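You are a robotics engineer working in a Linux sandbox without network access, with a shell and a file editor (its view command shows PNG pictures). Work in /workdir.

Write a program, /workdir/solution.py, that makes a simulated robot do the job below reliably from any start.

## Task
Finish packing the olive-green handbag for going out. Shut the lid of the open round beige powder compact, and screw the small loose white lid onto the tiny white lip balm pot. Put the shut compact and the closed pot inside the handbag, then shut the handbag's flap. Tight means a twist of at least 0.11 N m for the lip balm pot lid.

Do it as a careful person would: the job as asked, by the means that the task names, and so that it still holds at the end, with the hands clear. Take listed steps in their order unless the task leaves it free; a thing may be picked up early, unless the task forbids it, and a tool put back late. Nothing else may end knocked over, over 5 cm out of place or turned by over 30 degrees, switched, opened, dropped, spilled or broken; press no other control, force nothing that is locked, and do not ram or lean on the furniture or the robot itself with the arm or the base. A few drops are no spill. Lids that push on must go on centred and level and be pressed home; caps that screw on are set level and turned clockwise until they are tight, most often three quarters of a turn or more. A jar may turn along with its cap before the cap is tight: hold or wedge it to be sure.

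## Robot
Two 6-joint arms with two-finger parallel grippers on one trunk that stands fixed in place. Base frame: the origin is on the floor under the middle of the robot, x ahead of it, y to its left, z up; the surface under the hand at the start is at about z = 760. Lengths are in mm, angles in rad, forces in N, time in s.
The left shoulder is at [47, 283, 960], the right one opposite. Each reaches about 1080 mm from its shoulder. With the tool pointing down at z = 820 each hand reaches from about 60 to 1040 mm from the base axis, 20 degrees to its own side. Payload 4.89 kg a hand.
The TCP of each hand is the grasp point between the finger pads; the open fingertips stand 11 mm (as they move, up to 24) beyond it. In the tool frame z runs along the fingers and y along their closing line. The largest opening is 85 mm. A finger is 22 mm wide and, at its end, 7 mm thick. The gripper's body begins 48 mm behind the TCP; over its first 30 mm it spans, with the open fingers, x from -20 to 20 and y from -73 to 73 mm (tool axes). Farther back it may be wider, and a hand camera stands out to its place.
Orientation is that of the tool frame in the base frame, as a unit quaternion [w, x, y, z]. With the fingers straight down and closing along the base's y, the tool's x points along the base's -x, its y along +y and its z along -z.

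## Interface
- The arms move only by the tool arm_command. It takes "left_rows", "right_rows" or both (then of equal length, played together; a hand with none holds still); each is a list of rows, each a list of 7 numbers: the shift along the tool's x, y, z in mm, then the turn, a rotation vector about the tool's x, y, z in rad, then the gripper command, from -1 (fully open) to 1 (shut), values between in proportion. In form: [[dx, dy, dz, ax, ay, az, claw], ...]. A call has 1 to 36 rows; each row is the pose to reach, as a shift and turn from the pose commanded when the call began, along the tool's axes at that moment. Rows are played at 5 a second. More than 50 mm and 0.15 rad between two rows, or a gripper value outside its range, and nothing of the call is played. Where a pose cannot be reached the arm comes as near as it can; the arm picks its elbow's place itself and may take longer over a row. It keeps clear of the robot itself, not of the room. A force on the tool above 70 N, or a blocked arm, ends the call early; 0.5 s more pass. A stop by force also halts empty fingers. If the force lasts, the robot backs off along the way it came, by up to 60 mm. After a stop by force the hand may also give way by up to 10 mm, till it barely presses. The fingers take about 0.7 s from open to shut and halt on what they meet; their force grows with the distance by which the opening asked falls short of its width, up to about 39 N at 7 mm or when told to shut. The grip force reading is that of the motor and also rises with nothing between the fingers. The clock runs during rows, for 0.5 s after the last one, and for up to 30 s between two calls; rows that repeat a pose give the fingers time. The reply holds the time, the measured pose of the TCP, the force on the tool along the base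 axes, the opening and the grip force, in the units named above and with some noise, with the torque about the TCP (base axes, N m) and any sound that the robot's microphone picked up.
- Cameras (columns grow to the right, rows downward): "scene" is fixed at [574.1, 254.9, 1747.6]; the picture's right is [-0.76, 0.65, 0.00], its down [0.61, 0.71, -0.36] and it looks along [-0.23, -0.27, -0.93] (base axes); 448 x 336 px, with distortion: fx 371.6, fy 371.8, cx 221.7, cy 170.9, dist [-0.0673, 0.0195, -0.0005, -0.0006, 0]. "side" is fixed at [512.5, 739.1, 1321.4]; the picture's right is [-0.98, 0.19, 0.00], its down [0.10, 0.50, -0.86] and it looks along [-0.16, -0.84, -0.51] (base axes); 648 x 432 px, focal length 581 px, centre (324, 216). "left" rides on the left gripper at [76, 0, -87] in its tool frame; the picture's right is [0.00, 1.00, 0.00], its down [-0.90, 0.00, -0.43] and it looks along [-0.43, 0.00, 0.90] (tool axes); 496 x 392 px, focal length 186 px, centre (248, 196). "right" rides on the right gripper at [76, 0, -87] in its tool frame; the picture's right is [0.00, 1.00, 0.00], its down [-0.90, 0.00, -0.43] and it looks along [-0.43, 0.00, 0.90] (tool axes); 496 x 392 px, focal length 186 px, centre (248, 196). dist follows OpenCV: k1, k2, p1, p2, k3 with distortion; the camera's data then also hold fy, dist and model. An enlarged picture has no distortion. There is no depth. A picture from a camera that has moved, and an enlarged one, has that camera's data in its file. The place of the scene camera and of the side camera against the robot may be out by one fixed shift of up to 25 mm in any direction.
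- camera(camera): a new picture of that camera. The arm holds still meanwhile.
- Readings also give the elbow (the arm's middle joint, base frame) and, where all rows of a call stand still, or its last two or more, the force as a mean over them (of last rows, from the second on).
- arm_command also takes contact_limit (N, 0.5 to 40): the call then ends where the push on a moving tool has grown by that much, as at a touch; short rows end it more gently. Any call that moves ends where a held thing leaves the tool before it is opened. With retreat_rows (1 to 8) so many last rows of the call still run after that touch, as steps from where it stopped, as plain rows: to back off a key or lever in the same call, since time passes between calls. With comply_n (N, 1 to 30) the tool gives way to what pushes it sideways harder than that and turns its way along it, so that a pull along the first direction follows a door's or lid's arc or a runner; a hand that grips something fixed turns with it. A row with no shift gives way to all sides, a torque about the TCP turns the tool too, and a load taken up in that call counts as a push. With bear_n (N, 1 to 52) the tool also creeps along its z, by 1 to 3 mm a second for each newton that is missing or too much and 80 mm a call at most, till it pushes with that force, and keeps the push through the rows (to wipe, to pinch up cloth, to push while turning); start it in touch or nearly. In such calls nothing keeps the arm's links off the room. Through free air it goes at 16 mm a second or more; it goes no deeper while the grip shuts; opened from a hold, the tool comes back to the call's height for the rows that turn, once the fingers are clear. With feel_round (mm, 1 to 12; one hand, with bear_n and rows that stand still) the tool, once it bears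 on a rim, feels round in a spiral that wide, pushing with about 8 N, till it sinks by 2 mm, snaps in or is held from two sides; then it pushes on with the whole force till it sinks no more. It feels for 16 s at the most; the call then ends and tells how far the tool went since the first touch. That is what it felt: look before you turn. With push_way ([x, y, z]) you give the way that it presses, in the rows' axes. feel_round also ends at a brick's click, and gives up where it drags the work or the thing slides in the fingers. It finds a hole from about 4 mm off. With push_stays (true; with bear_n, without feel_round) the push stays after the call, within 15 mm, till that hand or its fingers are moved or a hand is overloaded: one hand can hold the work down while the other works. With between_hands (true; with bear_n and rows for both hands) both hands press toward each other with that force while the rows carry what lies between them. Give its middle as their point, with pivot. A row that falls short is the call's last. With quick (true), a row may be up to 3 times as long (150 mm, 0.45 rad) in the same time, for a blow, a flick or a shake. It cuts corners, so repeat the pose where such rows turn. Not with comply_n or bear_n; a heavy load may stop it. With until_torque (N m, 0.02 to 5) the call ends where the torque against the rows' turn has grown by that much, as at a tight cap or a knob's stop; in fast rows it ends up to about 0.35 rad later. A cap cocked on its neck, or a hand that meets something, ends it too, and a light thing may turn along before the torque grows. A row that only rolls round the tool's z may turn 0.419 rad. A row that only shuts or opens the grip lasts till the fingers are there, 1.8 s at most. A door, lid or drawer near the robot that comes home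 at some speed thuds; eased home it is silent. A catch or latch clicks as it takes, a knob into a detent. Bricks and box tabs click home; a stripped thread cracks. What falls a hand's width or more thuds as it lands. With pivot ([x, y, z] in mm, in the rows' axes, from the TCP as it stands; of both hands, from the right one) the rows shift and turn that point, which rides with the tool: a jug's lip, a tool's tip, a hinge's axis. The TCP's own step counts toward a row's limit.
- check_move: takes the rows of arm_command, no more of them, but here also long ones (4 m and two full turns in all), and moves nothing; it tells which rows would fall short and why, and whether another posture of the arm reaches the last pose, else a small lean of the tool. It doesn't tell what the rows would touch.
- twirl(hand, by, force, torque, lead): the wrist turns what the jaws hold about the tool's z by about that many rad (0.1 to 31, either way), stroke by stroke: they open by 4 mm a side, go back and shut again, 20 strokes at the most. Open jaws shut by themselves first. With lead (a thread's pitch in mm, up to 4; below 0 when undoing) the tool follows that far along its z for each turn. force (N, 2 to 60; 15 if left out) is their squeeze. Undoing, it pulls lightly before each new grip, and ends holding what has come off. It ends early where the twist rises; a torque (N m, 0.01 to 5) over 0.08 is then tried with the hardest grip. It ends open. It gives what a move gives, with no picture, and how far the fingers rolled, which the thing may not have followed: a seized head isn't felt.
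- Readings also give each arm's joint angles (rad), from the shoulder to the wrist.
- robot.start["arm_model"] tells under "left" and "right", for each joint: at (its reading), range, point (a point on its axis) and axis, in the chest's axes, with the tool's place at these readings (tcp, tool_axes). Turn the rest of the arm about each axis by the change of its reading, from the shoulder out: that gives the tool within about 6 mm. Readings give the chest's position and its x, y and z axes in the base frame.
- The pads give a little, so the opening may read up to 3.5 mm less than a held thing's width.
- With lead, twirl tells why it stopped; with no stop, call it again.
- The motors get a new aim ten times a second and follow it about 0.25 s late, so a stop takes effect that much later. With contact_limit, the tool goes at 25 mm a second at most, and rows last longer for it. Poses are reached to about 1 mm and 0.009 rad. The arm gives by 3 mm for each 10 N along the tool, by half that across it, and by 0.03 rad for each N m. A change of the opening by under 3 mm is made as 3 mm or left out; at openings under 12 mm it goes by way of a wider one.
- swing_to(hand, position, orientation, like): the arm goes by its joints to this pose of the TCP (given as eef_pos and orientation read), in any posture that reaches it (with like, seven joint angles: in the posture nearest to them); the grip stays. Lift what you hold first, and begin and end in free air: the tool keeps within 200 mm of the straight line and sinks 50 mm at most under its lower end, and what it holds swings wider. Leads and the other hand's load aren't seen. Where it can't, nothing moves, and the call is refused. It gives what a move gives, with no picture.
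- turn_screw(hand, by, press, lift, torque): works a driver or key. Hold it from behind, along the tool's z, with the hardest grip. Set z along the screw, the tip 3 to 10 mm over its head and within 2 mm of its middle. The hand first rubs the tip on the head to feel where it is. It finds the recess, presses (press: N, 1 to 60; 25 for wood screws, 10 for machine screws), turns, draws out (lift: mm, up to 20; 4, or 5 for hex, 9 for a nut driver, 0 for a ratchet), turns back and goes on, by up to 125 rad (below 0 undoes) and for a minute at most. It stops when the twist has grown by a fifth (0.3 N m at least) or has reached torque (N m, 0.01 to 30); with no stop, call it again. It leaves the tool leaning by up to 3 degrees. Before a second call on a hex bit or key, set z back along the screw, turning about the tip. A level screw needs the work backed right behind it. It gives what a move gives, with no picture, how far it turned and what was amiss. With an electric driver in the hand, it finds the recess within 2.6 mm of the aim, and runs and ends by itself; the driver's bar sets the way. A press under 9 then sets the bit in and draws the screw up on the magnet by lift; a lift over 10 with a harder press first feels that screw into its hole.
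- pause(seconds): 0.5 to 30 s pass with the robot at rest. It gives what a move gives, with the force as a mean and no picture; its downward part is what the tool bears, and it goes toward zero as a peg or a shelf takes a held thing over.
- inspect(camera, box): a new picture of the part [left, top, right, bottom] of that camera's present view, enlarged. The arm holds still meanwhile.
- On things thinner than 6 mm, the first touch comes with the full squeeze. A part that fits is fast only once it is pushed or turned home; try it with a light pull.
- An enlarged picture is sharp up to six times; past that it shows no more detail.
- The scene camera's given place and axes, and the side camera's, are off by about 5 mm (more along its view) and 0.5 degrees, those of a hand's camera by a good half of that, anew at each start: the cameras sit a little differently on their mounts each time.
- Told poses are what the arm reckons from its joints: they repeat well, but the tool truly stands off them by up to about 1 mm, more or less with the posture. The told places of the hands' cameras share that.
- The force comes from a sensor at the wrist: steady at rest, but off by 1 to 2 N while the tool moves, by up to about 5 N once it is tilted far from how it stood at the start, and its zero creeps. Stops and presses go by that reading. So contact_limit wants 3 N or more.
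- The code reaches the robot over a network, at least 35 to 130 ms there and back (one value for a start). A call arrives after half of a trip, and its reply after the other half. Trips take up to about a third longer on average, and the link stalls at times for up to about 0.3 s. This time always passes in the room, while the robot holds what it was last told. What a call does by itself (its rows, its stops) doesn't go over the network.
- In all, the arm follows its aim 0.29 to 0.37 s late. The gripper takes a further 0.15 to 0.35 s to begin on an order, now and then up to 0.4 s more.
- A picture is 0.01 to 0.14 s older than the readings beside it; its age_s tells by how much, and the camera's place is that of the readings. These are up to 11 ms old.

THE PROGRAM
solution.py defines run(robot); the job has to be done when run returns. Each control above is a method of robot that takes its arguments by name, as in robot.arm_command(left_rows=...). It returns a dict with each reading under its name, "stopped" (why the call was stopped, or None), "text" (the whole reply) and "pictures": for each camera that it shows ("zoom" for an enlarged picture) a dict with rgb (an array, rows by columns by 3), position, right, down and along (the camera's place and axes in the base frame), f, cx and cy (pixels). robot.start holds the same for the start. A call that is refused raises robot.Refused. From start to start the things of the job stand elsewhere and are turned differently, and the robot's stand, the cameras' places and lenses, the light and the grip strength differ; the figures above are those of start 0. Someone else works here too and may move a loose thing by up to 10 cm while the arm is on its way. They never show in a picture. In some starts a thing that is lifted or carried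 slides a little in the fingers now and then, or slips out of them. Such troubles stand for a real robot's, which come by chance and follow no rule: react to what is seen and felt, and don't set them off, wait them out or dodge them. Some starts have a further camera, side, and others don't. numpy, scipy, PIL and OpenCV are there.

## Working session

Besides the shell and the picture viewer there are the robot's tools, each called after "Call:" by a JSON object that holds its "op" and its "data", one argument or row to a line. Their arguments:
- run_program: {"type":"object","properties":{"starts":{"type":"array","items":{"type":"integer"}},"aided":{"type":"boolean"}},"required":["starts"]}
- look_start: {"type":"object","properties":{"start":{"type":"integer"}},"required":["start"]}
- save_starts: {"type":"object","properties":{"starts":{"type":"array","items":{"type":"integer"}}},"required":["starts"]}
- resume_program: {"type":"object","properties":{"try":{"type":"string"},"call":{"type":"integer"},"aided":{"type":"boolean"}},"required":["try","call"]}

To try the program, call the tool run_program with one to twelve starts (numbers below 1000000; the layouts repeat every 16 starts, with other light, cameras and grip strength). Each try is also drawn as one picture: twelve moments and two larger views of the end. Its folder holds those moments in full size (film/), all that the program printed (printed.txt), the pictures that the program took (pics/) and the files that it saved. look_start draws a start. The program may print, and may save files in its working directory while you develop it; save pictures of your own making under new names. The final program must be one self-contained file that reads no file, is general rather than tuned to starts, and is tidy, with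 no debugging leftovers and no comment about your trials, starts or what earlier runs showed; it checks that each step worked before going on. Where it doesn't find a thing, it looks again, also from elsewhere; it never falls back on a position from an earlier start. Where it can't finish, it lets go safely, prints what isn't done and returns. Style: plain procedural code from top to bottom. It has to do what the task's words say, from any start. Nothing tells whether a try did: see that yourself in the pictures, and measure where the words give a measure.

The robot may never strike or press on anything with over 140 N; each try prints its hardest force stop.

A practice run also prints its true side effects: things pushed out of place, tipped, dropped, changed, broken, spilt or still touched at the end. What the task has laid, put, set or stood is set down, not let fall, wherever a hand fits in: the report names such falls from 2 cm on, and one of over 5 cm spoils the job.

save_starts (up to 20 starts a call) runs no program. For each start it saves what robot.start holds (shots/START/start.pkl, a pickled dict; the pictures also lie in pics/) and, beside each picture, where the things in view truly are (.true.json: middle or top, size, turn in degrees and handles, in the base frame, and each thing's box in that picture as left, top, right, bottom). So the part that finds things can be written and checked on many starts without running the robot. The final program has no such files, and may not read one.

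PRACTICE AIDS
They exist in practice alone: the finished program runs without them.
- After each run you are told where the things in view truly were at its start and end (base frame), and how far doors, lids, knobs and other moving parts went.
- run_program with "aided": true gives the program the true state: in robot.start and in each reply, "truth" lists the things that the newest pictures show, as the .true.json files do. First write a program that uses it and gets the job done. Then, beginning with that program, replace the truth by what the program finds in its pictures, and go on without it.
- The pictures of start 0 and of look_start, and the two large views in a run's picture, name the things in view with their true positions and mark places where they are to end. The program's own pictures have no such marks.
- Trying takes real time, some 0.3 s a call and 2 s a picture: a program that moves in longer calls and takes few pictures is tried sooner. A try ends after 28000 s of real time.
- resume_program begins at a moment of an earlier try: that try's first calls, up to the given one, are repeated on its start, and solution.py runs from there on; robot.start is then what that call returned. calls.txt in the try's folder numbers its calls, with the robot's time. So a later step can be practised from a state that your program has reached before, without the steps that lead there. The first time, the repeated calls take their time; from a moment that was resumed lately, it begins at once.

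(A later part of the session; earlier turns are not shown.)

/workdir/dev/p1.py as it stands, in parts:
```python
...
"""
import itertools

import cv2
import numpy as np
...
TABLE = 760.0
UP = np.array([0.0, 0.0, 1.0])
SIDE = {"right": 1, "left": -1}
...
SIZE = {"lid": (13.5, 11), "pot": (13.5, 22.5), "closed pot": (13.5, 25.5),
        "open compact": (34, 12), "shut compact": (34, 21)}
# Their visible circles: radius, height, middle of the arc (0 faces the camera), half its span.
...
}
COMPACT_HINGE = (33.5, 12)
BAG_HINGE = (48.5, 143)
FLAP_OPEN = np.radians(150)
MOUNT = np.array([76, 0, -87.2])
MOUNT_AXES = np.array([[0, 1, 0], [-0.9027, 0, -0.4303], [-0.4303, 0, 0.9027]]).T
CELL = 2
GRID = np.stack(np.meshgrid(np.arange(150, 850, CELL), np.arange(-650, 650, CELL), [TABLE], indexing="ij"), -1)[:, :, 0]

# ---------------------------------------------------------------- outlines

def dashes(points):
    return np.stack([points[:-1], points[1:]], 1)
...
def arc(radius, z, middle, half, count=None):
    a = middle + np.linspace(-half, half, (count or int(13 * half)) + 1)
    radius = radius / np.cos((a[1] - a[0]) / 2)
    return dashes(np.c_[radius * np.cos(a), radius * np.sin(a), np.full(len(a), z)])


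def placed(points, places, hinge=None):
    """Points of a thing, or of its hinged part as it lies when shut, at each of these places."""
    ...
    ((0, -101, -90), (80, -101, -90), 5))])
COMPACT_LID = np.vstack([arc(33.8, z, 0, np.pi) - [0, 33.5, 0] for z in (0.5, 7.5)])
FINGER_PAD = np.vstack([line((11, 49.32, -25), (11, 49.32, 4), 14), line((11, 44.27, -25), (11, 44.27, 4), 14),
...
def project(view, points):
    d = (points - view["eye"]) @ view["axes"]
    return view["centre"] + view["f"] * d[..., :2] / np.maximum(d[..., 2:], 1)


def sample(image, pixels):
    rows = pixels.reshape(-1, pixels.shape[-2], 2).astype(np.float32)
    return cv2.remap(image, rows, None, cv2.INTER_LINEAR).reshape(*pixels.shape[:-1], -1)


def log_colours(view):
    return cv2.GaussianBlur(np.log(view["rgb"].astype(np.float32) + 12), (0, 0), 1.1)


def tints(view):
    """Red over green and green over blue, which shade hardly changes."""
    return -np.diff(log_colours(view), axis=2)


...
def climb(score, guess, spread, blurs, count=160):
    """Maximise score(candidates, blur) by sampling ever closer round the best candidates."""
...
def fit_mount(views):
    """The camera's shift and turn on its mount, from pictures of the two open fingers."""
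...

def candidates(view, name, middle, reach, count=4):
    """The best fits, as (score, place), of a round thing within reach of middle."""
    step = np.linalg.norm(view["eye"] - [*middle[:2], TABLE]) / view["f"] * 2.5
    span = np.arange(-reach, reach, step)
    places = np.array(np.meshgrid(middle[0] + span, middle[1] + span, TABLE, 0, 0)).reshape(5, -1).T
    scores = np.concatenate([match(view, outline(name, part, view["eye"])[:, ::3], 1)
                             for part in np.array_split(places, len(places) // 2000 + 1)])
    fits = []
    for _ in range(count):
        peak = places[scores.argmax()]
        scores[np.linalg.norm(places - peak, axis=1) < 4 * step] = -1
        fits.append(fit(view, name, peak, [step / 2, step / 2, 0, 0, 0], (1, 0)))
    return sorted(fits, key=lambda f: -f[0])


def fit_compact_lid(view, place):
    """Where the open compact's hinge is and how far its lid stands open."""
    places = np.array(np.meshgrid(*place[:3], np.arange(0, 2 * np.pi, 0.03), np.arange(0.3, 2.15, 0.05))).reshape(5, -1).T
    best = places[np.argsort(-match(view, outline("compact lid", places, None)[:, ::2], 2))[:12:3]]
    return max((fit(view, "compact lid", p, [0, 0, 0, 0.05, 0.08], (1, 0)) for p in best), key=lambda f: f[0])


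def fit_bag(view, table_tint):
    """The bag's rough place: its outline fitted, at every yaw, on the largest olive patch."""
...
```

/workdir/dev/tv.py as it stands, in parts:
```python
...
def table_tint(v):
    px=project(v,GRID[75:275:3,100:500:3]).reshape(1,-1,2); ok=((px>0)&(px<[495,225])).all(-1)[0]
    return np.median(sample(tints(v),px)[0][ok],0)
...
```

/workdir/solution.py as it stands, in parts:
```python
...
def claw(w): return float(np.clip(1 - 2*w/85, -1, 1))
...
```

```bash
cd /workdir/dev; python3 - <<'E'
s=open('p1.py').read()
s=s.replace("COMPACT_LID = np.vstack([arc(33.8, z, 0, np.pi) - [0, 33.5, 0] for z in (0.5, 7.5)])","COMPACT_LID = np.vstack([arc(r, z, 0, np.pi) - [0, 33.5, 0] for r, z in ((29, -0.4), (34.1, 0), (33.3, 8.2))])")
s=s.replace("np.arange(0.3, 2.15, 0.05)","np.arange(1.4, 2.15, 0.05)").replace("[0, 0, 0, 0.05, 0.08]","[0, 0, 0, 0.03, 0.03]")
s=s.replace("import itertools\n","import itertools\nfrom types import SimpleNamespace\n")
s=s.replace('''def candidates(view, name, middle, reach, count=4):''','''def candidates(view, name, middle, reach, count):''')
s=s.replace('''view["eye"] - [*middle[:2], TABLE])''','''view["eye"] - middle[:3])''').replace("middle[1] + span, TABLE, 0, 0)","middle[1] + span, middle[2], 0, 0)")
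s=s.replace('''

# ---------------------------------------------------------------- outlines''','''
state = SimpleNamespace()


class Setback(Exception):
    """A step did not go as it should; the program looks round anew and tries it again."""


# ---------------------------------------------------------------- outlines''')
open('p1.py','w').write(s)
E
cat > p2.py <<'E'


# ---------------------------------------------------------------- model of the robot and the room

def tip(opening):
    """How far the fingertips stand beyond the TCP."""
    return float(np.interp(opening, [27, 40, 55, 68, 85], [24, 23, 20.5, 17, 11]))


def beads(a, b, radius):
    count = int(np.linalg.norm(np.subtract(b, a)) / max(6, radius)) + 2
    return np.c_[np.linspace(a, b, count), np.full(count, radius)]


def hand_balls(opening):
    """The gripper with its camera as balls (x, y, z, radius) in the tool frame."""
    z, y = tip(opening), opening / 2
    knuckle = (9, np.interp(opening, [0, 27, 85], [55, 60, 64]), np.interp(opening, [0, 85], [-64, -89]))
    quarter = np.vstack([beads((7.5, y + 3.5, z - 3.5), (7.5, y + 3.5, z - 37), 3.5),
                         beads((4.5, y + 8.5, z - 11), (4.5, y + 8.5, z - 40), 4.5),
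                         beads((7, y + 8, z - 44), (7, y + 26, z - 50), 7), beads((9, y + 26, z - 50), knuckle, 7),
                         beads((12.5, y + 8, z - 44), (12.5, 13, -78), 7),
                         beads((10, 5, -58), (10, 20, -58), 10), beads((10, 20, -58), (10, 32, -88), 10)])
    corners = [(64, -95), (87, -86), (95, -104), (75, -114)]
    half = np.vstack([quarter, quarter * [-1, 1, 1, 1],
                      *(beads((a[0], 12, a[1]), (b[0], 12, b[1]), 1.5) for a, b in zip(corners, corners[1:] + corners)),
                      *(beads((x, 2, z), (x, 12, z), 1.5) for x, z in corners + [(-42, -85.5)]),
                      beads((-42, 14, -85.5), (-42, 14, -120), 1.5), beads((-42, 14, -85.5), (-22, 14, -85.5), 1.5)])
    collars = [np.c_[arc(37.2 - r, z, 0, np.pi, 24)[:, 0], np.full(24, r)] for z, r in ((-106, 4), (-118, 10))]
    return np.vstack([half, half * [1, -1, 1, 1], *collars, beads((37, 0, -122), (69, 0, -107), 5.5),
                      beads((0, 0, -140), (0, 0, -160), 37.5), beads((0, 0, -175), (0, 0, -260), 41)])


def posture(hand, poses):
    """For each pose: how far the elbow is bent (0 if out of reach), the wrist's roll, and points along the links."""
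    side = SIDE[hand]
    tcp, axes = map(np.array, zip(*poses))
    shoulder, x, z = np.array([60, -420 * side, 960]), axes[:, :, 0], axes[:, :, 2]
    wrist = tcp - 242 * z
    dx, dy, _ = (wrist - shoulder).T
    swing = np.arctan2(dy, dx) - np.arcsin(np.clip(side * 134 / np.hypot(dx, dy), -1, 1))
    ahead = np.c_[np.cos(swing), np.sin(swing), 0 * swing]
    inward = side * np.cross(UP, ahead)
    link = np.cross(z, side * inward)
    link /= np.linalg.norm(link, axis=1, keepdims=True)
    joint = wrist - 100 * link
    out, up = ((joint - shoulder) * ahead).sum(1), joint[:, 2] - shoulder[2]
    bend = np.arccos(np.clip((out ** 2 + up ** 2 - 425 ** 2 - 392 ** 2) / (2 * 425 * 392), -1, 1))
    lean = (np.arctan2(out, up) - np.arctan2(392 * np.sin(bend), 425 + 392 * np.cos(bend)))[:, None]
    elbow = shoulder + 425 * (np.sin(lean) * ahead + np.cos(lean) * UP)
    roll = np.arctan2((np.cross(x, link) * z).sum(1), -(link * x).sum(1))
    links = [np.linspace(a, b, count, axis=1) for a, b, count in (
        (wrist, joint - 22 * link, 7), (joint, joint - 149 * inward, 8),
        (joint - 127 * inward, elbow + 7 * inward, 16), (elbow + 150 * inward, shoulder + 150 * inward, 12))]
    return np.where((bend < 2.8) & (abs(roll) < 3.0), bend, 0), roll, np.concatenate(links, 1)


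def upright(hand, position, roll):
    """The pose with the tool straight down and the wrist at this roll; at 0 the camera is towards the robot."""
    position, down = np.array(position, float), np.diag([-1.0, 1, -1])
    return position, down @ Rot.from_euler("z", roll - posture(hand, [(position, down)])[1][0]).as_matrix()


def between(hand, a, b, step=45, turn=0.13):
    """Poses from a (left out) straight to b, rolling the way that the wrist's range allows."""
    axis = np.cross(a[1][:, 2], b[1][:, 2])
    swing = axis / (np.linalg.norm(axis) + 1e-12) * np.arctan2(np.linalg.norm(axis), a[1][:, 2] @ b[1][:, 2])
    rest = (Rot.from_rotvec(swing).as_matrix() @ a[1]).T @ b[1]
    twist = np.arctan2(rest[1, 0], rest[0, 0])
    twist += 2 * np.pi * np.round((np.diff(posture(hand, [a, b])[1])[0] - twist) / (2 * np.pi))
    count = int(max(np.linalg.norm(b[0] - a[0]) / step, np.hypot(np.linalg.norm(swing), twist) / turn)) + 1
    return [(a[0] + (b[0] - a[0]) * t, Rot.from_rotvec(swing * t).as_matrix() @ a[1] @ Rot.from_euler("z", twist * t).as_matrix())
            for t in np.arange(1, count + 1) / count]


def beyond(a, b):
    """Signed distance from a solid, given the signed distances from its bounds in two directions."""
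    return np.hypot(np.maximum(a, 0), np.maximum(b, 0)) + np.minimum(np.maximum(a, b), 0)


def from_box(x, y, half_x, half_y, corner):
    return beyond(abs(x) - half_x + corner, abs(y) - half_y + corner) - corner


def distance(name, place, points):
    """Signed distance of the points from a thing."""
    dx, dy, z = np.moveaxis(points - place[:3], -1, 0)
    x, y = dx * np.cos(place[3]) + dy * np.sin(place[3]), dy * np.cos(place[3]) - dx * np.sin(place[3])
    if name == "bag":
        body = beyond(abs(from_box(x, y, 115.2, 45.2, 28)) - 2.3, z - 140)
    else:
        body = beyond(np.hypot(x, y) - SIZE[name][0], z - SIZE[name][1])
    if name not in ("bag", "open compact"):
        return body
    hinge = BAG_HINGE if name == "bag" else COMPACT_HINGE
    along = (z - hinge[1]) * np.sin(place[4]) - (y - hinge[0]) * np.cos(place[4])
    out = (y - hinge[0]) * np.sin(place[4]) + (z - hinge[1]) * np.cos(place[4])
    if name == "open compact":
        return np.minimum(body, beyond(np.hypot(x, along - 33.5) - 35, abs(out - 4.5) - 4.5))
    top = beyond(from_box(x, along - 51, 117.5, 53, 0), abs(out) - 3.5)
    front = beyond(np.maximum(from_box(x, out, 117.5, 94, 30), out), abs(along - 101) - 4)
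    handle = beyond(np.maximum(from_box(x, out, 62, 54, 45), -out), abs(along - 50) - 7)
    return np.min([body, top, front, handle], 0)


def gaps(hand, poses, opening, touching=None, load=None):
    """The least room round the arm, hand and load at each pose; far below 0 where it is out of reach."""
    balls = hand_balls(opening)
    if load:
        radius, height = SIZE[load.name]
        rims = np.vstack([arc(radius, z, 0, np.pi, 16)[:, 0] for z in (0, height)])
        balls = np.vstack([balls, np.c_[load.foot + rims @ load.axes, np.zeros(len(rims))]])
    bend, _, links = posture(hand, poses)
    points = np.concatenate([[tcp + balls[:, :3] @ axes.T for tcp, axes in poses], links], 1)
    radii = np.r_[balls[:, 3], np.full(links.shape[1], 44)]
    least = links[:, :, 2].min(1) - TABLE - 110
    for name, place in state.things.items():
        if name != touching and place is not None:
            near = slice(None) if name == "bag" else points[:, :, 2].min(0) < TABLE + 150
            least = np.minimum(least, (distance(name, place, points[:, near]) - radii[near]).min(1, initial=99))
    return np.where(bend > 0.3, least, -99)


def bare_table(points):
    """How far each point is from the nearest spot that was not seen to be bare table, the job's things aside."""
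    bare = state.bare.copy()
    for name, place in state.things.items():
        if name in SIZE and place is not None:
            cv2.circle(bare, ((place[:2] - GRID[0, 0, :2]) / CELL).astype(int)[::-1].tolist(), int(SIZE[name][0] + 7) // CELL, 1, -1)
    room = CELL * cv2.distanceTransform(bare, cv2.DIST_L2, 3)
    return sample(room, ((points[..., :2] - GRID[0, 0, :2]) / CELL)[..., ::-1])[..., 0]


def risk(hand, poses, opening, touching=None, load=None):
    """A cost for coming close to things, reaching low over clutter or stretching; infinite if it can't be done."""
    least = gaps(hand, poses, opening, touching, load).min()
    if least < 4:
        return np.inf
    balls = hand_balls(opening)
    tcp, axes = min(poses, key=lambda pose: pose[0][2])
    points = tcp + balls[:, :3] @ axes.T
    depth = np.maximum(TABLE + 35 + balls[:, 3] - points[:, 2], 0)
    clutter = (depth * np.maximum(balls[:, 3] + 4 - bare_table(points), 0)).sum()
    return 1.5 * max(20 - least, 0) ** 2 + 0.5 * clutter + 1000 * max(0.8 - posture(hand, poses)[0].min(), 0)


def cheapest(options, extra):
    """Of (cost, option) pairs, the option with the least cost + extra(*option); None if all are infinite."""
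    best, least = None, np.inf
    for cost, option in sorted(options, key=lambda pair: pair[0]):
        if cost >= least:
            break
        cost += extra(*option)
        if cost < least:
            best, least = option, cost
    return best


def attitudes(hands, point, tilts, rolls=np.linspace(-2.8, 2.8, 29), roll_wanted=None):
    """(cost, (hand, tool axes)) for ways to hold the tool at a point."""
    for hand in hands:
        now = posture(hand, [pose(hand)])[1][0] if roll_wanted is None else roll_wanted
        for roll in rolls:
            axes = upright(hand, point, roll)[1]
            for tilt in tilts:
                cost = 300 * (hand != state.packer) + 30 * abs(roll - now) + 10 * abs(tilt)
                yield cost, (hand, axes @ Rot.from_euler("y", tilt, degrees=True).as_matrix())


def hidden(eye, name, place):
    """The share of a thing's rim that the other things hide from this eye."""
    rays = np.linspace(arc(*SIZE[name], 0, np.pi, 10)[:, 0] + place[:3], eye, 70)
    blocked = [distance(other, at, rays).min(0) < 3 for other, at in state.things.items() if other != name and at is not None]
    return np.any(blocked, 0).mean()
E
cat > p3.py <<'E'


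# ---------------------------------------------------------------- moving

def reading(hand, what):
    return state.reply[f"{hand}_{what}"]


def pose(hand):
    w, x, y, z = reading(hand, "orientation")
    return np.array(reading(hand, "eef_pos"), float), Rot.from_quat([x, y, z, w]).as_matrix()


def shifted(at, shift):
    return at[0] + shift, at[1]


def play(hand, poses, opening=None, **options):
    """Move through the poses and settle. Returns why the move stopped early, if it did."""
    if opening is not None:
        state.claw[hand] = 1 - 2 * opening / 85
    for first in range(0, len(poses), 34):
        tcp, axes = pose(hand)
        rows = [np.r_[(p - tcp) @ axes, Rot.from_matrix(axes.T @ r).as_rotvec(), state.claw[hand]].tolist()
                for p, r in poses[first:first + 34]]
        state.reply = state.robot.arm_command(**{f"{hand}_rows": rows + rows[-1:] * 2}, **options)
        held = state.held
        if held and held.hand == hand and reading(hand, "opening") < 2 * SIZE[held.name][0] - 8:
            state.held, state.things[held.name] = None, None
            raise Setback(f"the {held.name} slipped out of the fingers")
        if state.reply["stopped"]:
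            return state.reply["stopped"]
    return None


def slide(hand, goal, step=25, opening=None, **options):
    return play(hand, between(hand, pose(hand), goal, step), opening, **options)


def set_fingers(hand, opening):
    play(hand, [pose(hand)] * 3, opening)


def travel(hand, goal, opening=None):
    """Go to a pose by the shortest way that keeps clear of the things: out, up, across and down."""
    start, width = pose(hand), max(reading(hand, "opening"), opening or 0)
    load = state.held if state.held and state.held.hand == hand else None
    at_ends = gaps(hand, [start, goal], width, load=load).min()

    def stepped_out(at, length):
        if state.things["bag"] is None:
            return at
        x, y, _, yaw, _ = state.things["bag"]
        axis, offset = np.array([np.cos(yaw), np.sin(yaw), 0]), (at[0] - [x, y, 0]) * [1, 1, 0]
        offset -= axis * np.clip(offset @ axis, -90, 90)
        return shifted(at, length * offset / (np.linalg.norm(offset) + 1))

    def way(corners, step):
        legs = [between(hand, a, b, step) for a, b in zip(corners, corners[1:])
                if np.linalg.norm(a[0] - b[0]) > 1 or a[1] is not b[1]]
        return [at for leg in legs for at in leg + leg[-1:]][:-1]

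    def closeness(*corners):
        room = gaps(hand, way(corners, 20), width, load=load)
        return np.inf if room.min() < min(6, at_ends - 2) else (np.maximum(25 - room, 0) ** 2).sum()

    routes = []
    for height, first, last in itertools.product((0, 140, 220, 300, 360, 440), (0, 70, 140), (0, 70, 140)):
        a, b = stepped_out(start, first), stepped_out(goal, last)
        top = max(TABLE + height, a[0][2], b[0][2])
        corners = [start, a, shifted(a, (top - a[0][2]) * UP), shifted(b, (top - b[0][2]) * UP), b, goal]
        routes.append((first + last + sum(np.linalg.norm(p[0] - q[0]) for p, q in zip(corners, corners[1:])), corners))
    corners = cheapest(routes, closeness)
    if corners is None:
        raise Setback(f"no clear way for the {hand} hand")
    stopped = play(hand, way(corners, 45), opening)
    if stopped or np.linalg.norm(pose(hand)[0] - goal[0]) > 8:
        raise Setback(f"the {hand} hand did not get where it was sent ({stopped})")


def park(hand):
    rest = upright(hand, (340, -620 * SIDE[hand], TABLE + 470), 0)
    if np.linalg.norm(pose(hand)[0] - rest[0]) > 20:
        travel(hand, rest)


def reach(hand, goal, opening=None):
    """Travel with one hand, the other one out of its way."""
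    park("left" if hand == "right" else "right")
    travel(hand, goal, opening)


# ---------------------------------------------------------------- looking

def as_view(picture, eye, axes):
    return {"rgb": picture["rgb"], "f": picture["f"], "centre": np.array([picture["cx"], picture["cy"]]) - 0.5, "eye": eye, "axes": axes}


def hand_view(hand, picture):
    (tcp, axes), (mount, mount_axes) = pose(hand), state.mount[hand]
    return as_view(picture, tcp + axes @ mount, axes @ mount_axes)


def enlarged(hand, box):
    return state.robot.inspect(camera=hand, box=[int(edge) for edge in box])["pictures"]["zoom"]


def picture_of(hand, middle, radius):
    """An enlarged picture of what lies within radius of middle."""
    whole = hand_view(hand, state.robot.start["pictures"][hand])
    frame = np.array(whole["rgb"].shape[1::-1])
    pixels = np.clip(project(whole, arc(radius, 0, 0, np.pi, 12)[:, 0] + middle[:3]), 0, frame)
    size = frame * max(1 / 6, *np.ptp(pixels, axis=0) / frame)
    corner = np.clip((pixels.min(0) + pixels.max(0) - size) / 2, 0, frame - size)
    return hand_view(hand, enlarged(hand, [*corner, *corner + size]))


def calibrate(hand):
    """Find how the camera sits on this hand, and what tint it gives the table."""
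    state.mount[hand] = MOUNT, MOUNT_AXES
    for _ in range(3):
        boxes = [118, 220, 206, 290], [290, 220, 378, 290]
        score, error = fit_mount([as_view(enlarged(hand, box), MOUNT, MOUNT_AXES) for box in boxes])
        if score > 0.65:
            state.mount[hand] = MOUNT + error[:3], Rot.from_rotvec(error[3:]).as_matrix() @ MOUNT_AXES
            break
        slide(hand, shifted(pose(hand), np.array([-40, 0, 0])), opening=85)
    view = picture_of(hand, pose(hand)[0] * [1, 1, 0] + TABLE * UP, 900)
    pixels = project(view, GRID[75:275:3, 75:-75:3]).reshape(-1, 2)
    light = sample(view["rgb"], pixels).sum(1)
    state.table_tint[hand] = np.median(sample(tints(view), pixels)[light > np.median(light[light > 0])], 0)


def note_bare_table(hand, view):
    """Mark the cells that show the table's own tint and no sharp contrast."""
    pixels = project(view, GRID)
    grey = log_colours(view).mean(2)
    calm = sample((cv2.morphologyEx(grey, cv2.MORPH_GRADIENT, np.ones((3, 3))) < 0.14).astype(np.uint8), pixels)[..., 0] > 0
    tint, light = sample(tints(view), pixels), sample(grey, pixels)[..., 0]
    alike = calm & (np.linalg.norm(tint - state.table_tint[hand], axis=2) < 0.04)
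    if alike.sum() > 500:
        bare = calm & (np.linalg.norm(tint - np.median(tint[alike], 0), axis=2) < 0.045) & (light > np.median(light[alike]) - 0.7)
        state.bare |= cv2.morphologyEx(cv2.medianBlur(bare.astype(np.uint8), 3), cv2.MORPH_OPEN, np.ones((7, 7)))


def recognise(hand, view, name, middle, radius):
    """The best fits of a thing near middle whose colour is right, as (score, place)."""
    tint, found = tints(view) - state.table_tint[hand], []
    for score, place in candidates(view, name, middle, radius, 4):
        face = np.vstack([arc(SIZE[name][0] * share, SIZE[name][1], 0, np.pi)[:, 0] for share in (0.4, 0.75)])
        red, yellow = np.median(sample(tint, project(view, face + place[:3])), 0)
        if (0.02 < red < 0.25 and 0.1 < yellow < 0.4) if "compact" in name else (red < 0.03 and yellow < 0.13):
            found.append((score, place))
    return found


def look_closely(hand, name, middle, radius=12):
    """The thing's place if it shows within radius of middle, else None."""
    view = picture_of(hand, middle[:3] + SIZE[name][1] / 2 * UP, radius + (75 if name == "open compact" else SIZE[name][0] + 8))
    note_bare_table(hand, view)
    for score, place in recognise(hand, view, name, middle, radius)[:1]:
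        if score > SURE[name] and name != "open compact":
            return place
        if score > SURE[name]:
            score, place = fit_compact_lid(view, place)
            if score > 0.3:
                return place
    return None


def go_and_look(middle, eye, height=440):
    """Bring a camera as near as it can get over eye, turned towards middle. Returns its hand."""
    options = []
    for hand, yaw in itertools.product(SIDE, np.arange(12) * np.pi / 6):
        axes = Rot.from_euler("z", yaw).as_matrix() @ np.diag([-1.0, 1, -1])
        wanted = np.array([*eye[:2], TABLE + height]) - MOUNT[0] * axes[:, 0]
        tcp = np.clip(wanted, [300, -450, 0], [720, 500, 2000])
        aside, below, ahead = (middle[:3] - tcp - axes @ MOUNT) @ axes @ MOUNT_AXES
        roll = posture(hand, [pose(hand), (tcp, axes)])[1]
        cost = (3 * np.linalg.norm(tcp - wanted) + 1500 * max(abs(below / ahead + 0.33) - 0.2, 0) + 200 * abs(aside / ahead)
                + 60 * abs(roll[1] - roll[0]) + 0.5 * np.linalg.norm(tcp - pose(hand)[0]))
        options.append((cost, (hand, (tcp, axes))))
    choice = cheapest(options, lambda hand, at: risk(hand, [at], 85))
    if choice is None:
        raise Setback("no hand can get a view")
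    reach(*choice, 85)
    return choice[0]


def find_bag(hand):
    """Fit the bag, first roughly in a whole picture and then finely. True if it shows well."""
    score, place = fit_bag(picture_of(hand, pose(hand)[0] * [1, 1, 0] + TABLE * UP, 900), state.table_tint[hand])
    if score < 0.25:
        return False
    view = picture_of(hand, placed([0, 30, 160], [place])[0], 180)
    score, state.things["bag"] = fit(view, "bag", place, [3, 3, 0, 0.03, 0], (4, 2, 1, 0))
    return score > 0.45


def search(hand, middles):
    """Look for the missing things round each of these points, from where the hand is."""
    for x, y in middles:
        middle = np.array([x, y, TABLE])
        view = picture_of(hand, middle, 165)
        note_bare_table(hand, view)
        for name in missing():
            for score, place in recognise(hand, view, name, middle, 155)[:2]:
                taken = any(at is not None and distance(other, at, place[:3] + 5 * UP) < 8 for other, at in state.things.items())
                if score > 0.7 * SURE[name] and state.things[name] is None and not taken:
                    state.things[name] = look_closely(hand, name, place, 6)


def missing():
    return [name for name, place in state.things.items() if place is None]


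def survey():
    """Find the bag and whatever is still to be packed, looking from more and more sides."""
    for name in state.things.keys() - {"bag"}:
        state.things[name] = None
    for x, y in (500, 170), (400, 350), (550, -100), (650, 300), (350, 100):
        bag = state.things["bag"]
        middle = np.array([x, y, TABLE]) if bag is None else placed([0, 0, 100], [bag])[0]
        hand = go_and_look(middle, middle - [40, 0, 0])
        if find_bag(hand):
            break
        if state.things["bag"] is bag:
            state.things["bag"] = None
    else:
        raise Setback("the bag is not to be seen")
    hand = go_and_look(np.array([500, -170, TABLE]), (435, -170))
    search(hand, itertools.product((390, 650), (-150, -430, 130)))
    for angle in 0, 0.9, -0.9, 1.8, -1.8, 2.7, -2.7:
        if not missing():
            return
        middle, eye = placed(np.outer([140, 320], [np.sin(angle), np.cos(angle), 0]), [state.things["bag"]])[0]
        search(go_and_look(middle, eye), [middle[:2], eye[:2]])
    if missing():
        raise Setback("not to be seen: " + ", ".join(missing()))
E
cat > p4.py <<'E'


# ---------------------------------------------------------------- picking up and setting down

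def look_again(hand, name):
    """Check from close by that a thing is still where it was. Returns how far off it is."""
    before = state.things[name]
    state.things[name] = place = look_closely(hand, name, before)
    if place is None:
        raise Setback(f"the {name} is not where it was")
    return place[:3] - before[:3]


def grip_pose(name, axes):
    """The pose that takes a thing at the very ends of the pads, their lowest corner at GRIP_HEIGHT."""
    end = axes @ [-np.clip(14 * axes[2, 0], -8, 8), 0, tip(2 * SIZE[name][0])]
    end[2] = tip(2 * SIZE[name][0]) * axes[2, 2] - 9.5 * abs(axes[2, 0])
    return state.things[name][:3] + GRIP_HEIGHT[name] * UP - end, axes


def backed_off(at, length=60):
    return shifted(at, 10 * UP - length * at[1][:, 2])


def plan_pick(name, hands, tilts, roll_wanted=None):
    place = state.things[name]

    def extra(hand, axes):
        grip = grip_pose(name, axes)
        hover = backed_off(grip)
        if hidden(hover[0] + axes @ MOUNT, name, place) > 0.25:
            return np.inf
        poses, opening = [grip] + between(hand, grip, hover, 20), OPENING[name]
        return risk(hand, poses, opening, name) if gaps(hand, poses, opening).min() > 4 else np.inf

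    return cheapest(attitudes(hands, place[:3], tilts, roll_wanted=roll_wanted), extra)


def pick(name, hand, axes):
    reach(hand, backed_off(grip_pose(name, axes)), OPENING[name])
    look_again(hand, name)
    grip = grip_pose(name, axes)
    way = between(hand, pose(hand), backed_off(grip, 25), 20) + between(hand, backed_off(grip, 25), grip, 10)
    if play(hand, way, contact_limit=8):
        raise Setback(f"the fingers met something on the way to the {name}")
    slide(hand, grip)
    set_fingers(hand, 0)
    if abs(reading(hand, "opening") - 2 * SIZE[name][0] + 1) > 3.5:
        set_fingers(hand, OPENING[name])
        raise Setback(f"the fingers did not get the {name}")
    (tcp, axes), place = pose(hand), state.things.pop(name)
    state.held = SimpleNamespace(name=name, hand=hand, place=place, foot=(place[:3] - tcp) @ axes, axes=axes)
    play(hand, [shifted(grip, 10 * UP)] + between(hand, shifted(grip, 10 * UP), backed_off(grip), 20))


def look_at_load():
    """See where the held thing now sits in the fingers."""
    held = state.held
    tcp, axes = pose(held.hand)
    foot = tcp + axes @ held.foot
    view = picture_of(held.hand, foot + SIZE[held.name][1] / 2 * UP, SIZE[held.name][0] + 14)
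    score, place = max((fit(view, held.name, [*foot, 0, 0], [spread, spread, spread, 0, 0], blurs)
                        for spread, blurs in ((0.7, (2, 1, 0)), (3.5, (8, 4, 2, 1, 0)))), key=lambda f: f[0])
    if score > 0.3:
        held.foot = (place[:3] - tcp) @ axes


def let_go(hand, opening):
    state.held = None
    set_fingers(hand, opening)


def room_to_turn(hand, point, touching=None):
    """The risk of rolling the upright hand all the way round, low over this point."""
    poses = [upright(hand, point[:3] + height * UP, roll) for roll in np.linspace(-2.85, 2.85, 13) for height in (35, 70, 110)]
    return risk(hand, poses, 45, touching)


def set_down():
    """Stand the held thing on the nearest roomy spot of bare table."""
    held = state.held
    hand, name = held.hand, held.name
    spots = GRID[60:270:10, 100:-100:10].reshape(-1, 3)
    room = bare_table(spots)
    for other, place in state.things.items():
        if place is not None:
            room = np.minimum(room, np.min([distance(other, place, spots + z * UP) for z in (5, 70, 190)], 0) - 60 * (other == "bag"))
    lack = np.maximum(SIZE[name][0] + 55 - room, 0)

    def extra(spot, turn):
        axes = Rot.from_euler("z", turn).as_matrix() @ held.axes
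        at = spot - axes @ held.foot, axes
        cost = risk(hand, [at, backed_off(at)], OPENING[name], load=held)
        return cost + room_to_turn(state.packer, spot) if cost < np.inf else cost

    options = [(np.linalg.norm(spot - held.place[:3]) + 15 * short + 100 * abs(turn), (spot, turn))
               for spot, short in zip(spots, lack) if short < 30 for turn in (0, 0.8, -0.8)]
    choice = cheapest(options, extra)
    spot, turn = choice or (held.place[:3], 0)
    axes = Rot.from_euler("z", turn).as_matrix() @ held.axes
    at = spot - axes @ held.foot, axes
    reach(hand, shifted(at, 60 * UP))
    slide(hand, shifted(at, 16 * UP))
    slide(hand, shifted(at, -3 * UP), 2, contact_limit=4)
    let_go(hand, OPENING[name])
    state.things[name] = np.r_[spot, held.place[3] + turn, held.place[4]]
    slide(hand, backed_off(pose(hand)))
    look_again(hand, name)


def move_to_room(name):
    """Take a thing from a cramped or distant place to one where the packing hand can work on it."""
    choice = plan_pick(name, SIDE, TILTS)
    if choice is None:
        raise Setback(f"no hand gets at the {name}")
    pick(name, *choice)
    set_down()


def with_room(name, plan):
    """The result of plan(), after moving the thing to a roomier place if there is none as it stands."""
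    choice = plan()
    if choice is None:
        move_to_room(name)
        choice = plan()
    if choice is None:
        raise Setback(f"there is no room to work on the {name}")
    return choice


# ---------------------------------------------------------------- the steps of the job

def compact_stroke(axes):
    """Poses in which the shut fingertips come down behind the compact's lid and fold it over."""
    place, poses = state.things["open compact"], []
    for angle in np.linspace(place[4] + 0.3, 0.14, 15):
        point, out = placed([[0, -55, 9], [0, -55, 10]], [[*place[:4], angle]], COMPACT_HINGE)[0]
        towards = (point - out) @ axes
        poses.append((point - axes @ [*np.clip(4 * towards[:2], -1, 1) * [11, 7], tip(0)], axes))
    return [backed_off(poses[0], 40), backed_off(poses[0], 15)] + poses


def shut_compact():
    if "open compact" not in state.things:
        return

    def extra(hand, axes):
        poses = compact_stroke(axes)
        if gaps(hand, poses[:3], 0).min() < 4 or hidden(poses[0][0] + axes @ MOUNT, "open compact", state.things["open compact"]) > 0.25:
            return np.inf
        facing = (poses[-1][0] - poses[2][0])[:2] @ axes[:2, 0]
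        return risk(hand, poses[::2] + [backed_off(poses[-1])], 0, "open compact") if facing > 30 else np.inf

    hand, axes = with_room("open compact", lambda: cheapest(attitudes(SIDE, state.things["open compact"][:3], [0]), extra))
    reach(hand, compact_stroke(axes)[0], 0)
    look_again(hand, "open compact")
    poses = compact_stroke(axes)
    if extra(hand, axes) == np.inf or play(hand, poses[:3] + poses[2:]):
        raise Setback("the compact's lid could not be folded over")
    place = state.things["open compact"]
    for force in 10, 24:
        play(hand, [pose(hand)] * 6, bear_n=force)
        height = pose(hand)[0][2] - tip(0) - TABLE
        if height < SIZE["shut compact"][1] + 1.2:
            break
    slide(hand, backed_off(pose(hand)), opening=85)
    if abs(height - SIZE["shut compact"][1]) > 2:
        raise Setback("the compact did not shut")
    del state.things["open compact"]
    state.things["shut compact"] = place
    look_again(hand, "shut compact")


def turning(hand, angle, per_row, axis=np.zeros(3)):
    """Poses that wait for the push to build up and then turn clockwise about a point of the tool."""
    tcp, axes = pose(hand)
    turns = [axes @ Rot.from_euler("z", a).as_matrix() for a in np.r_[np.zeros(6), np.arange(0, angle, per_row)]]
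    return [(tcp + (axes - turn) @ axis, turn) for turn in turns]


def hand_to_turn(name):
    place = state.things[name]
    if bare_table(place[None])[0] < 30:
        return None
    return cheapest([(300 * (hand != state.packer), (hand,)) for hand in SIDE], lambda hand: room_to_turn(hand, place, name))


def screw_lid_on():
    if "lid" not in state.things:
        return
    hand, = with_room("pot", lambda: hand_to_turn("pot"))
    pick("lid", *with_room("lid", lambda: plan_pick("lid", [hand], [0], -2.8)))
    reach(hand, upright(hand, state.things["pot"][:3] + 105 * UP, -2.85))
    look_again(hand, "pot")
    look_at_load()
    pot, lid, axes = state.things["pot"], state.held, pose(hand)[1]
    seated = pot[:3] + 17.5 * UP - axes @ lid.foot, axes
    slide(hand, shifted(seated, 14 * UP))
    slide(hand, shifted(seated, 7 * UP))
    play(hand, [pose(hand)] * 8, bear_n=10)
    if abs(pose(hand)[0][2] - seated[0][2]) > 2.5:
        slide(hand, shifted(seated, 60 * UP))
        raise Setback("the lid did not settle on the pot's neck")
    play(hand, turning(hand, 5.6, 0.2, lid.foot), bear_n=10, until_torque=0.25)
    let_go(hand, OPENING["lid"])
    slide(hand, shifted(pose(hand), 55 * UP))
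    closed = look_closely(hand, "closed pot", pot)
    if closed is None:
        state.things["lid"] = None
        raise Setback("the lid is not on the pot")
    del state.things["pot"]
    state.things["closed pot"] = closed


def tighten_lid():
    """Wedge the pot against the table with the fingertips on its lid, and turn till the wrist feels the twist."""
    hand, = with_room("closed pot", lambda: hand_to_turn("closed pot"))
    top = state.things["closed pot"][:3] + (SIZE["closed pot"][1] + tip(9)) * UP
    roll = min(posture(hand, [pose(hand)])[1][0], 0.5)
    reach(hand, upright(hand, top + 45 * UP, roll), 9)
    top += look_again(hand, "closed pot")
    slide(hand, upright(hand, top + 10 * UP, roll))
    slide(hand, upright(hand, top + 3 * UP, roll))
    play(hand, [pose(hand)] * 4, bear_n=10)
    play(hand, turning(hand, 0.8, 0.03), bear_n=44, until_torque=0.25)
    tight = play(hand, turning(hand, 0.8, 0.03), bear_n=48, until_torque=0.16)
    height = pose(hand)[0][2]
    slide(hand, shifted(pose(hand), 55 * UP))
    if not tight or abs(height - top[2] + 1) > 1.5:
        raise Setback("the lid did not come tight")
    look_again(hand, "closed pot")


def plan_packing(load, end):
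    """How deep a hand gets a load into one end of the bag: (merit, hand, end, pose above, pose inside)."""
    bag, hand = state.things["bag"], load.hand
    to_base = Rot.from_euler("z", bag[3]).as_matrix()
    radius = SIZE[load.name][0]

    def poses(choice, shares):
        x, y, z, lean_x, lean_y, yaw, slant_x, slant_y = choice
        axes = to_base @ Rot.from_rotvec([lean_x, lean_y, yaw]).as_matrix() @ [[0, -1, 0], [-1, 0, 0], [0, 0, -1]]
        foot = np.array([x, y, BAG_FLOOR + abs(z) + radius * np.hypot(lean_x, lean_y)])
        rise = np.array([slant_x, slant_y, 170 - foot[2]])
        return [(bag[:3] + to_base @ (foot + share * rise) - axes @ load.foot, axes) for share in shares]

    def merit(choices, _):
        shares = (0, 0.2, 0.45, 0.7, 1)
        room = gaps(hand, [at for choice in choices for at in poses(choice, shares)], 2 * radius + 8, load=load)
        room = room.reshape(len(choices), -1) - [0, 0, 0, 0, 5]
        drop = abs(choices[:, 2]) + radius * np.hypot(choices[:, 3], choices[:, 4])
        return (-drop - 12 * np.maximum(3 - room, 0).sum(1) - 0.3 * np.maximum(8 - room, 0).sum(1)
                - np.maximum(30 - end * choices[:, 0], 0))

    value, choice = climb(merit, [35 * end, 0, 15, 0.08, 0, 0, 0, -10], [8, 4, 12, 0.08, 0.12, 0.08, 15, 10], [0] * 7, 80)
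    return value, hand, end, *poses(choice, (1, 0))


def as_load(name, hand):
    """A thing as it would hang in the upright hand."""
    foot = (tip(2 * SIZE[name][0]) + GRIP_HEIGHT[name]) * UP
    return SimpleNamespace(name=name, hand=hand, foot=foot, axes=np.diag([-1.0, 1, -1]))


def choose_packer():
    plans = [plan_packing(as_load("shut compact", hand), end) for hand in SIDE for end in (1, -1)]
    _, state.packer, state.free_end, _, _ = max(plans, key=lambda plan: plan[0])


def pack(name):
    if name not in state.things:
        return
    hand = state.packer
    _, _, _, above, _ = plan_packing(as_load(name, hand), state.free_end)
    pick(name, *with_room(name, lambda: plan_pick(name, [hand], [0], posture(hand, [above])[1][0])))
    reach(hand, above)
    look_at_load()
    bag = state.things["bag"]
    score, place = fit(picture_of(hand, bag[:3] + 140 * UP, 140), "bag", bag, [1.5, 1.5, 0, 0.015, 0])
    if score < 0.25:
        raise Setback("the bag is not where it was")
    state.things["bag"] = place
    value, _, _, above, inside = plan_packing(state.held, state.free_end)
    if value < -60:
        raise Setback("the hand does not fit into the bag")
    travel(hand, above)
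    slide(hand, inside, 6, contact_limit=4)
    tcp, axes = pose(hand)
    foot = tcp + axes @ state.held.foot
    if foot[2] > TABLE + BAG_FLOOR + 40:
        slide(hand, above)
        raise Setback(f"the {name} met something on its way into the bag")
    let_go(hand, 2 * SIZE[name][0] + 7)
    slide(hand, above, 15)
    state.free_end *= -1


def pack_compact():
    pack("shut compact")


def pack_pot():
    pack("closed pot")


def flap_stroke(axes):
    """Poses in which the shut fingers come down behind the flap's fold and push it past upright."""
    bag = state.things["bag"]
    back = np.array([-np.sin(bag[3]), np.cos(bag[3]), 0])
    folds = placed([0, -101, 0], [[*bag[:4], angle] for angle in np.linspace(bag[4], np.radians(72), 18)], BAG_HINGE)
    poses = [(fold + 15 * back + 12 * UP, axes) for fold in folds]
    return [shifted(poses[0], 14 * back + rise * UP) for rise in (70, 35, 0, 0)] + poses


def shut_flap():
    bag = state.things["bag"]

    def extra(hand, axes):
        poses = flap_stroke(axes)
        return risk(hand, poses[:3], 0) + risk(hand, poses[4::4], 0, "bag")

    choice = cheapest(attitudes(SIDE, flap_stroke(None)[0][0], [0]), extra)
    if choice is None:
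        raise Setback("no hand gets behind the flap")
    hand, axes = choice
    poses = flap_stroke(axes)
    reach(hand, poses[0], 0)
    play(hand, poses + poses[-1:] * 4)
    slide(hand, shifted(pose(hand), 120 * UP))
    state.things["bag"] = np.r_[bag[:4], 0]


def come_clear():
    """Get both hands up and empty, standing down whatever is still held."""
    if state.held:
        set_down()
    for hand in SIDE:
        if pose(hand)[0][2] < TABLE + 80:
            slide(hand, backed_off(pose(hand)))


def carry_out(step):
    """Do a step, looking round anew after each setback. True if it got done."""
    for attempt in range(6):
        try:
            if attempt:
                come_clear()
            if attempt or missing():
                survey()
            step()
            return True
        except (Setback, state.robot.Refused) as trouble:
            print(f"Setback: {trouble}")
    return False


def run(robot):
    state.robot, state.reply, state.held, state.packer = robot, robot.start, None, None
    state.claw, state.mount, state.table_tint = dict.fromkeys(SIDE, -1.0), {}, {}
    state.things = dict.fromkeys(["bag", "open compact", "pot", "lid"])
    state.bare = np.zeros(GRID.shape[:2], np.uint8)
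    for hand in SIDE:
        calibrate(hand)
    steps = [(choose_packer, "finding the things"), (shut_compact, "shutting the compact"),
             (screw_lid_on, "screwing the lid on"), (tighten_lid, "tightening the lid"),
             (pack_compact, "packing the compact"), (pack_pot, "packing the pot"), (shut_flap, "shutting the flap")]
    while steps and carry_out(steps[0][0]):
        steps.pop(0)
    try:
        come_clear()
        for hand in SIDE:
            park(hand)
    except (Setback, robot.Refused) as trouble:
        print(f"Setback: {trouble}")
    print("Not done: " + ", ".join(words for _, words in steps) if steps else "The handbag is packed and shut.")
E
python3 - <<'E'
s=open('/workdir/dev/p1.py').read()
s=s.replace('''COMPACT_HINGE = (33.5, 12)
''','''# The match of those circles from which a thing counts as seen.
SURE = {"lid": 0.6, "pot": 0.38, "closed pot": 0.45, "open compact": 0.45, "shut compact": 0.45}
# The fingers' opening on the way to a thing, and the height of their tips over its foot as they grip.
OPENING = {"lid": 42, "pot": 42, "closed pot": 42, "open compact": 85, "shut compact": 85}
GRIP_HEIGHT = {"lid": 2.5, "pot": 3, "closed pot": 10, "open compact": 2.5, "shut compact": 6}
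TILTS = range(-50, 51, 10)
COMPACT_HINGE = (33.5, 12)
BAG_FLOOR = 6
''')
open('/workdir/dev/p1.py','w').write(s)
E
cat > dbg.py <<'E'


# ======== DEBUG
import time as _t, traceback as _tb, pickle as _pk
np.set_printoptions(precision=1, suppress=True, linewidth=200)
def _f(x):
    if isinstance(x, np.ndarray):
        if x.shape == (3, 3): return 'R(yaw%d tilt%d)' % (np.degrees(np.arctan2(-x[1, 0], -x[0, 0])), np.degrees(np.arccos(min(1, -x[2, 2]))))
        if x.shape == (5,): return str(np.r_[x[:3], np.degrees(x[3:])])
        return str(x) if x.size < 10 else 'arr'
    if isinstance(x, (tuple, list)): return '(' + ' '.join(_f(i) for i in x[:5]) + (' ..%d' % len(x) if len(x) > 5 else '') + ')'
    if isinstance(x, dict): return 'view'
    if isinstance(x, float): return '%.2f' % x
    if isinstance(x, SimpleNamespace): return 'load' + _f(x.foot)
    return str(x)[:60]
def _wrap(n, args=True):
    g = globals()[n]
    def w(*a, **k):
        t = _t.process_time(); r = g(*a, **k)
        print('  ', n, _f(a) if args else '', '->', _f(r), '%.1fs' % (_t.process_time() - t), flush=True); return r
    globals()[n] = w
for _n in 'fit_mount fit_bag find_bag look_closely plan_packing plan_pick hand_to_turn fit_compact_lid'.split(): _wrap(_n)
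_play, _rec, _fit, _po, _co, _run = play, recognise, fit, picture_of, carry_out, run
_N = [0]; _V = []
def play(hand, poses, opening=None, **o):
    try: return _play(hand, poses, opening, **o)
    finally:
        r = state.reply
        print('#%d t%.0f' % (_N[0], r['clock']), hand[0], len(poses), o or '', _f(pose(hand)), 'F', r[hand + '_contact_force'], 'Mz', r[hand + '_moment'][2], 'o', r[hand + '_opening'], r['stopped'] or '', r.get('heard') or '', flush=True)
def recognise(hand, view, name, middle, radius):
    r = _rec(hand, view, name, middle, radius)
    if radius < 100: print('     rec', name, _f(r[:2]))
    return r
def fit(view, name, guess, spread, *a):
    r = _fit(view, name, guess, spread, *a)
    if name == 'bag' or spread[2]: print('     fit', name, _f(np.array(guess)), _f(r))
    return r
def picture_of(hand, middle, radius):
    v = _po(hand, middle, radius); _V.append(dict(v, call=_N[0], hand=hand, middle=middle, radius=radius, tint=state.table_tint.get(hand), things=dict(state.things), held=state.held and dict(vars(state.held)))); return v
def carry_out(step):
    print('=====', step.__name__, {k: _f(v) for k, v in state.things.items()}); return _co(step)
class _R:
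    def __init__(s, r): s.r = r
    def __getattr__(s, n):
        a = getattr(s.r, n)
        if n in ('start', 'Refused'): return a
        def c(**k): _N[0] += 1; return a(**k)
        return c
def run(robot):
    try: _run(_R(robot))
    except Exception: print(_tb.format_exc())
    _pk.dump(_V, open('views.pkl', 'wb')); cv2.imwrite('bare.png', state.bare[::-1, ::-1] * 255)
E
cat > mk.sh <<'E'
#!/bin/bash
cd /workdir/dev; cat p1.py p2.py p3.py p4.py > sol.py
if [ "$1" = final ]; then cp sol.py ../solution.py; else cat sol.py dbg.py > ../solution.py; fi
python3 -c "import sys; sys.path.insert(0,'/workdir'); import solution"; wc -l sol.py
E
chmod +x mk.sh; ./mk.sh
```

```text
1008 sol.py
```

Call:
{"op": "run_program", "data": {
  "starts": [0]
}}

```text
start 0: the program ran to its end; ended at 60 s after 86 calls; force stops 0; side effects: none; picture: runs/014_start0/film.png
truly, at the start (base frame, mm): beige compact lid middle [436.0, -206.0, 804.0], turned to 100.1 degrees (shut 0.0, open 120.0); lip balm pot middle [312.0, -124.0, 771.0], turned 81.0 degrees; olive handbag top [573.0, 171.0, 766.0], turned -162.0 degrees; powder compact middle [407.0, -174.0, 766.0], turned -138.0 degrees; olive handbag flap middle [605.0, 74.0, 951.0], turned to 150.0 degrees (shut 0.0, open 150.0); olive handbag middle [573.0, 171.0, 830.0], turned -162.0 degrees
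truly, at the end (base frame, mm): beige compact lid middle [436.0, -206.0, 804.0], turned to 100.1 degrees (shut 0.0, open 120.0); lip balm pot middle [312.0, -124.0, 771.0], turned 81.0 degrees; olive handbag top [573.0, 171.0, 766.0], turned -162.0 degrees; powder compact middle [407.0, -174.0, 766.0], turned -138.0 degrees; olive handbag flap middle [605.0, 74.0, 951.0], turned to 150.0 degrees (shut 0.0, open 150.0)
truly, parts that move: beige compact lid turns from 0 (shut) to 120 (open) degrees: 100.1 at the start, 100.1 to 100.1 on the way, 100.1 at the end; olive handbag flap turns from 0 (shut) to 150 (open) degrees: 150 at the start, 150 to 150 on the way, 150 at the end
)) F [0.1, -1.0, -1.3] Mz 0.02 o 85.2  
   fit_bag (view [0. 0.]) -> (0.55 [573.  170.5 760.  198.4 150. ]) 0.3s
     fit bag [573.  170.5 760.  198.4 150. ] (0.61 [572.6 170.7 760.  198.5 150. ])
   find_bag (left) -> True 0.4s
#63 t45 l 10  ([ 470.9 -104.6 1201.8] R(yaw59 tilt0)) F [-0.1, -0.2, -0.9] Mz 0.01 o 85.2  
     rec open compact ((0.69 [ 405.5 -175.   760.     0.     0. ]) (0.38 [ 403.2 -170.8  760.     0.     0. ]))
   fit_compact_lid (view [ 405.5 -175.   760.     0.     0. ]) -> (0.49 [ 405.5 -175.   760.   222.   100.1]) 0.1s
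   look_closely (left open compact [ 406.1 -175.4  760.     0.     0. ] 6) -> [ 405.5 -175.   760.   222.   100.1] 0.2s
     rec pot ((0.44 [ 310.6 -125.1  760.     0.     0. ]) (0.44 [ 310.6 -125.1  760.     0.     0. ]))
   look_closely (left pot [ 310.8 -125.6  760.     0.     0. ] 6) -> [ 310.6 -125.1  760.     0.     0. ] 0.1s
     rec lid ((0.80 [358.4   8.9 760.    0.    0. ]) (0.80 [358.4   8.9 760.    0.    0. ]))
   look_closely (left lid [358.1   8.9 760.    0.    0. ] 6) -> [358.4   8.9 760.    0.    0. ] 0.1s
Setback: no clear way for the left hand
#73 t50 l 10  ([ 532.8  247.3 1200.2] R(yaw89 tilt0)) F [0.1, -0.6, -0.4] Mz 0.01 o 85.2  
   fit_bag (view [0. 0.]) -> (0.57 [572.9 170.4 760.  198.3 150. ]) 0.3s
     fit bag [572.9 170.4 760.  198.3 150. ] (0.62 [572.4 170.3 760.  198.4 150. ])
   find_bag (left) -> True 0.4s
#76 t53 l 8  ([ 473.4 -104.7 1199. ] R(yaw60 tilt0)) F [0.2, -0.5, -0.4] Mz 0.01 o 85.2  
     rec open compact ((0.68 [ 405.6 -175.7  760.     0.     0. ]) (0.37 [ 403.2 -171.3  760.     0.     0. ]))
   fit_compact_lid (view [ 405.6 -175.7  760.     0.     0. ]) -> (0.47 [ 405.6 -175.7  760.   222.1  100. ]) 0.1s
   look_closely (left open compact [ 406.  -175.6  760.     0.     0. ] 6) -> [ 405.6 -175.7  760.   222.1  100. ] 0.2s
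     rec pot ((0.45 [ 310.6 -125.8  760.     0.     0. ]) (0.45 [ 310.6 -125.8  760.     0.     0. ]))
   look_closely (left pot [ 311.2 -126.4  760.     0.     0. ] 6) -> [ 310.6 -125.8  760.     0.     0. ] 0.1s
     rec lid ((0.79 [358.4   8.2 760.    0.    0. ]) (0.79 [358.4   8.2 760.    0.    0. ]))
   look_closely (left lid [358.4   8.3 760.    0.    0. ] 6) -> [358.4   8.2 760.    0.    0. ] 0.1s
Setback: no clear way for the left hand
#86 t60 l 19  ([ 339.7  620.2 1231. ] R(yaw58 tilt0)) F [0.1, -0.6, -0.6] Mz 0.0 o 85.2  
Not done: shutting the compact, screwing the lid on, tightening the lid, packing the compact, packing the pot, shutting the flap
```

```bash
cd /workdir/dev; cat > ed.py <<'E'
def rep(f,a,b,n=1):
    f='/workdir/dev/'+f; s=open(f).read()
    assert s.count(a)>=1,('missing',a[:60]); assert n==0 or s.count(a)==n,('count',s.count(a),a[:60])
    open(f,'w').write(s.replace(a,b))
def fn(f,name,new):
    import re
    f='/workdir/dev/'+f; s=open(f).read(); i=s.index('def '+name+'('); m=re.search(r'\n\n\n',s[i:]); j=i+m.start()+1 if m else len(s)
    open(f,'w').write(s[:i]+new.strip('\n')+'\n'+s[j:] if new else s[:i]+s[j+2:])
E
python3 - <<'E'
from ed import *
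rep('p3.py','''def travel(hand, goal, opening=None):''','def travel(hand, goal):')
rep('p3.py','max(reading(hand, "opening"), opening or 0)','reading(hand, "opening")')
rep('p3.py','play(hand, way(corners, 45), opening)','play(hand, way(corners, 45))')
fn('p3.py','reach','''
def reach(hand, goal, opening=None):
    """Travel with one hand, the other one out of its way; the fingers narrow before it or widen after it."""
    park("left" if hand == "right" else "right")
    if opening is not None and opening < reading(hand, "opening") - 2:
        set_fingers(hand, opening)
    travel(hand, goal)
    if opening is not None and opening > reading(hand, "opening") + 2:
        set_fingers(hand, opening)
''')
rep('p3.py','reach(*choice, 85)','reach(*choice)')
rep('dbg.py',"def _f(x):","""_print = print
def print(*a, **k):
    _print(*a, file=open('log.txt', 'a'))
    if str(a[0]).startswith(('Setback', 'Not', 'The', 'Trace')): _print(*a)
def _f(x):""")
rep('dbg.py',"r[:2]","r[:1]")
E
./mk.sh
```

```text
1012 sol.py
```

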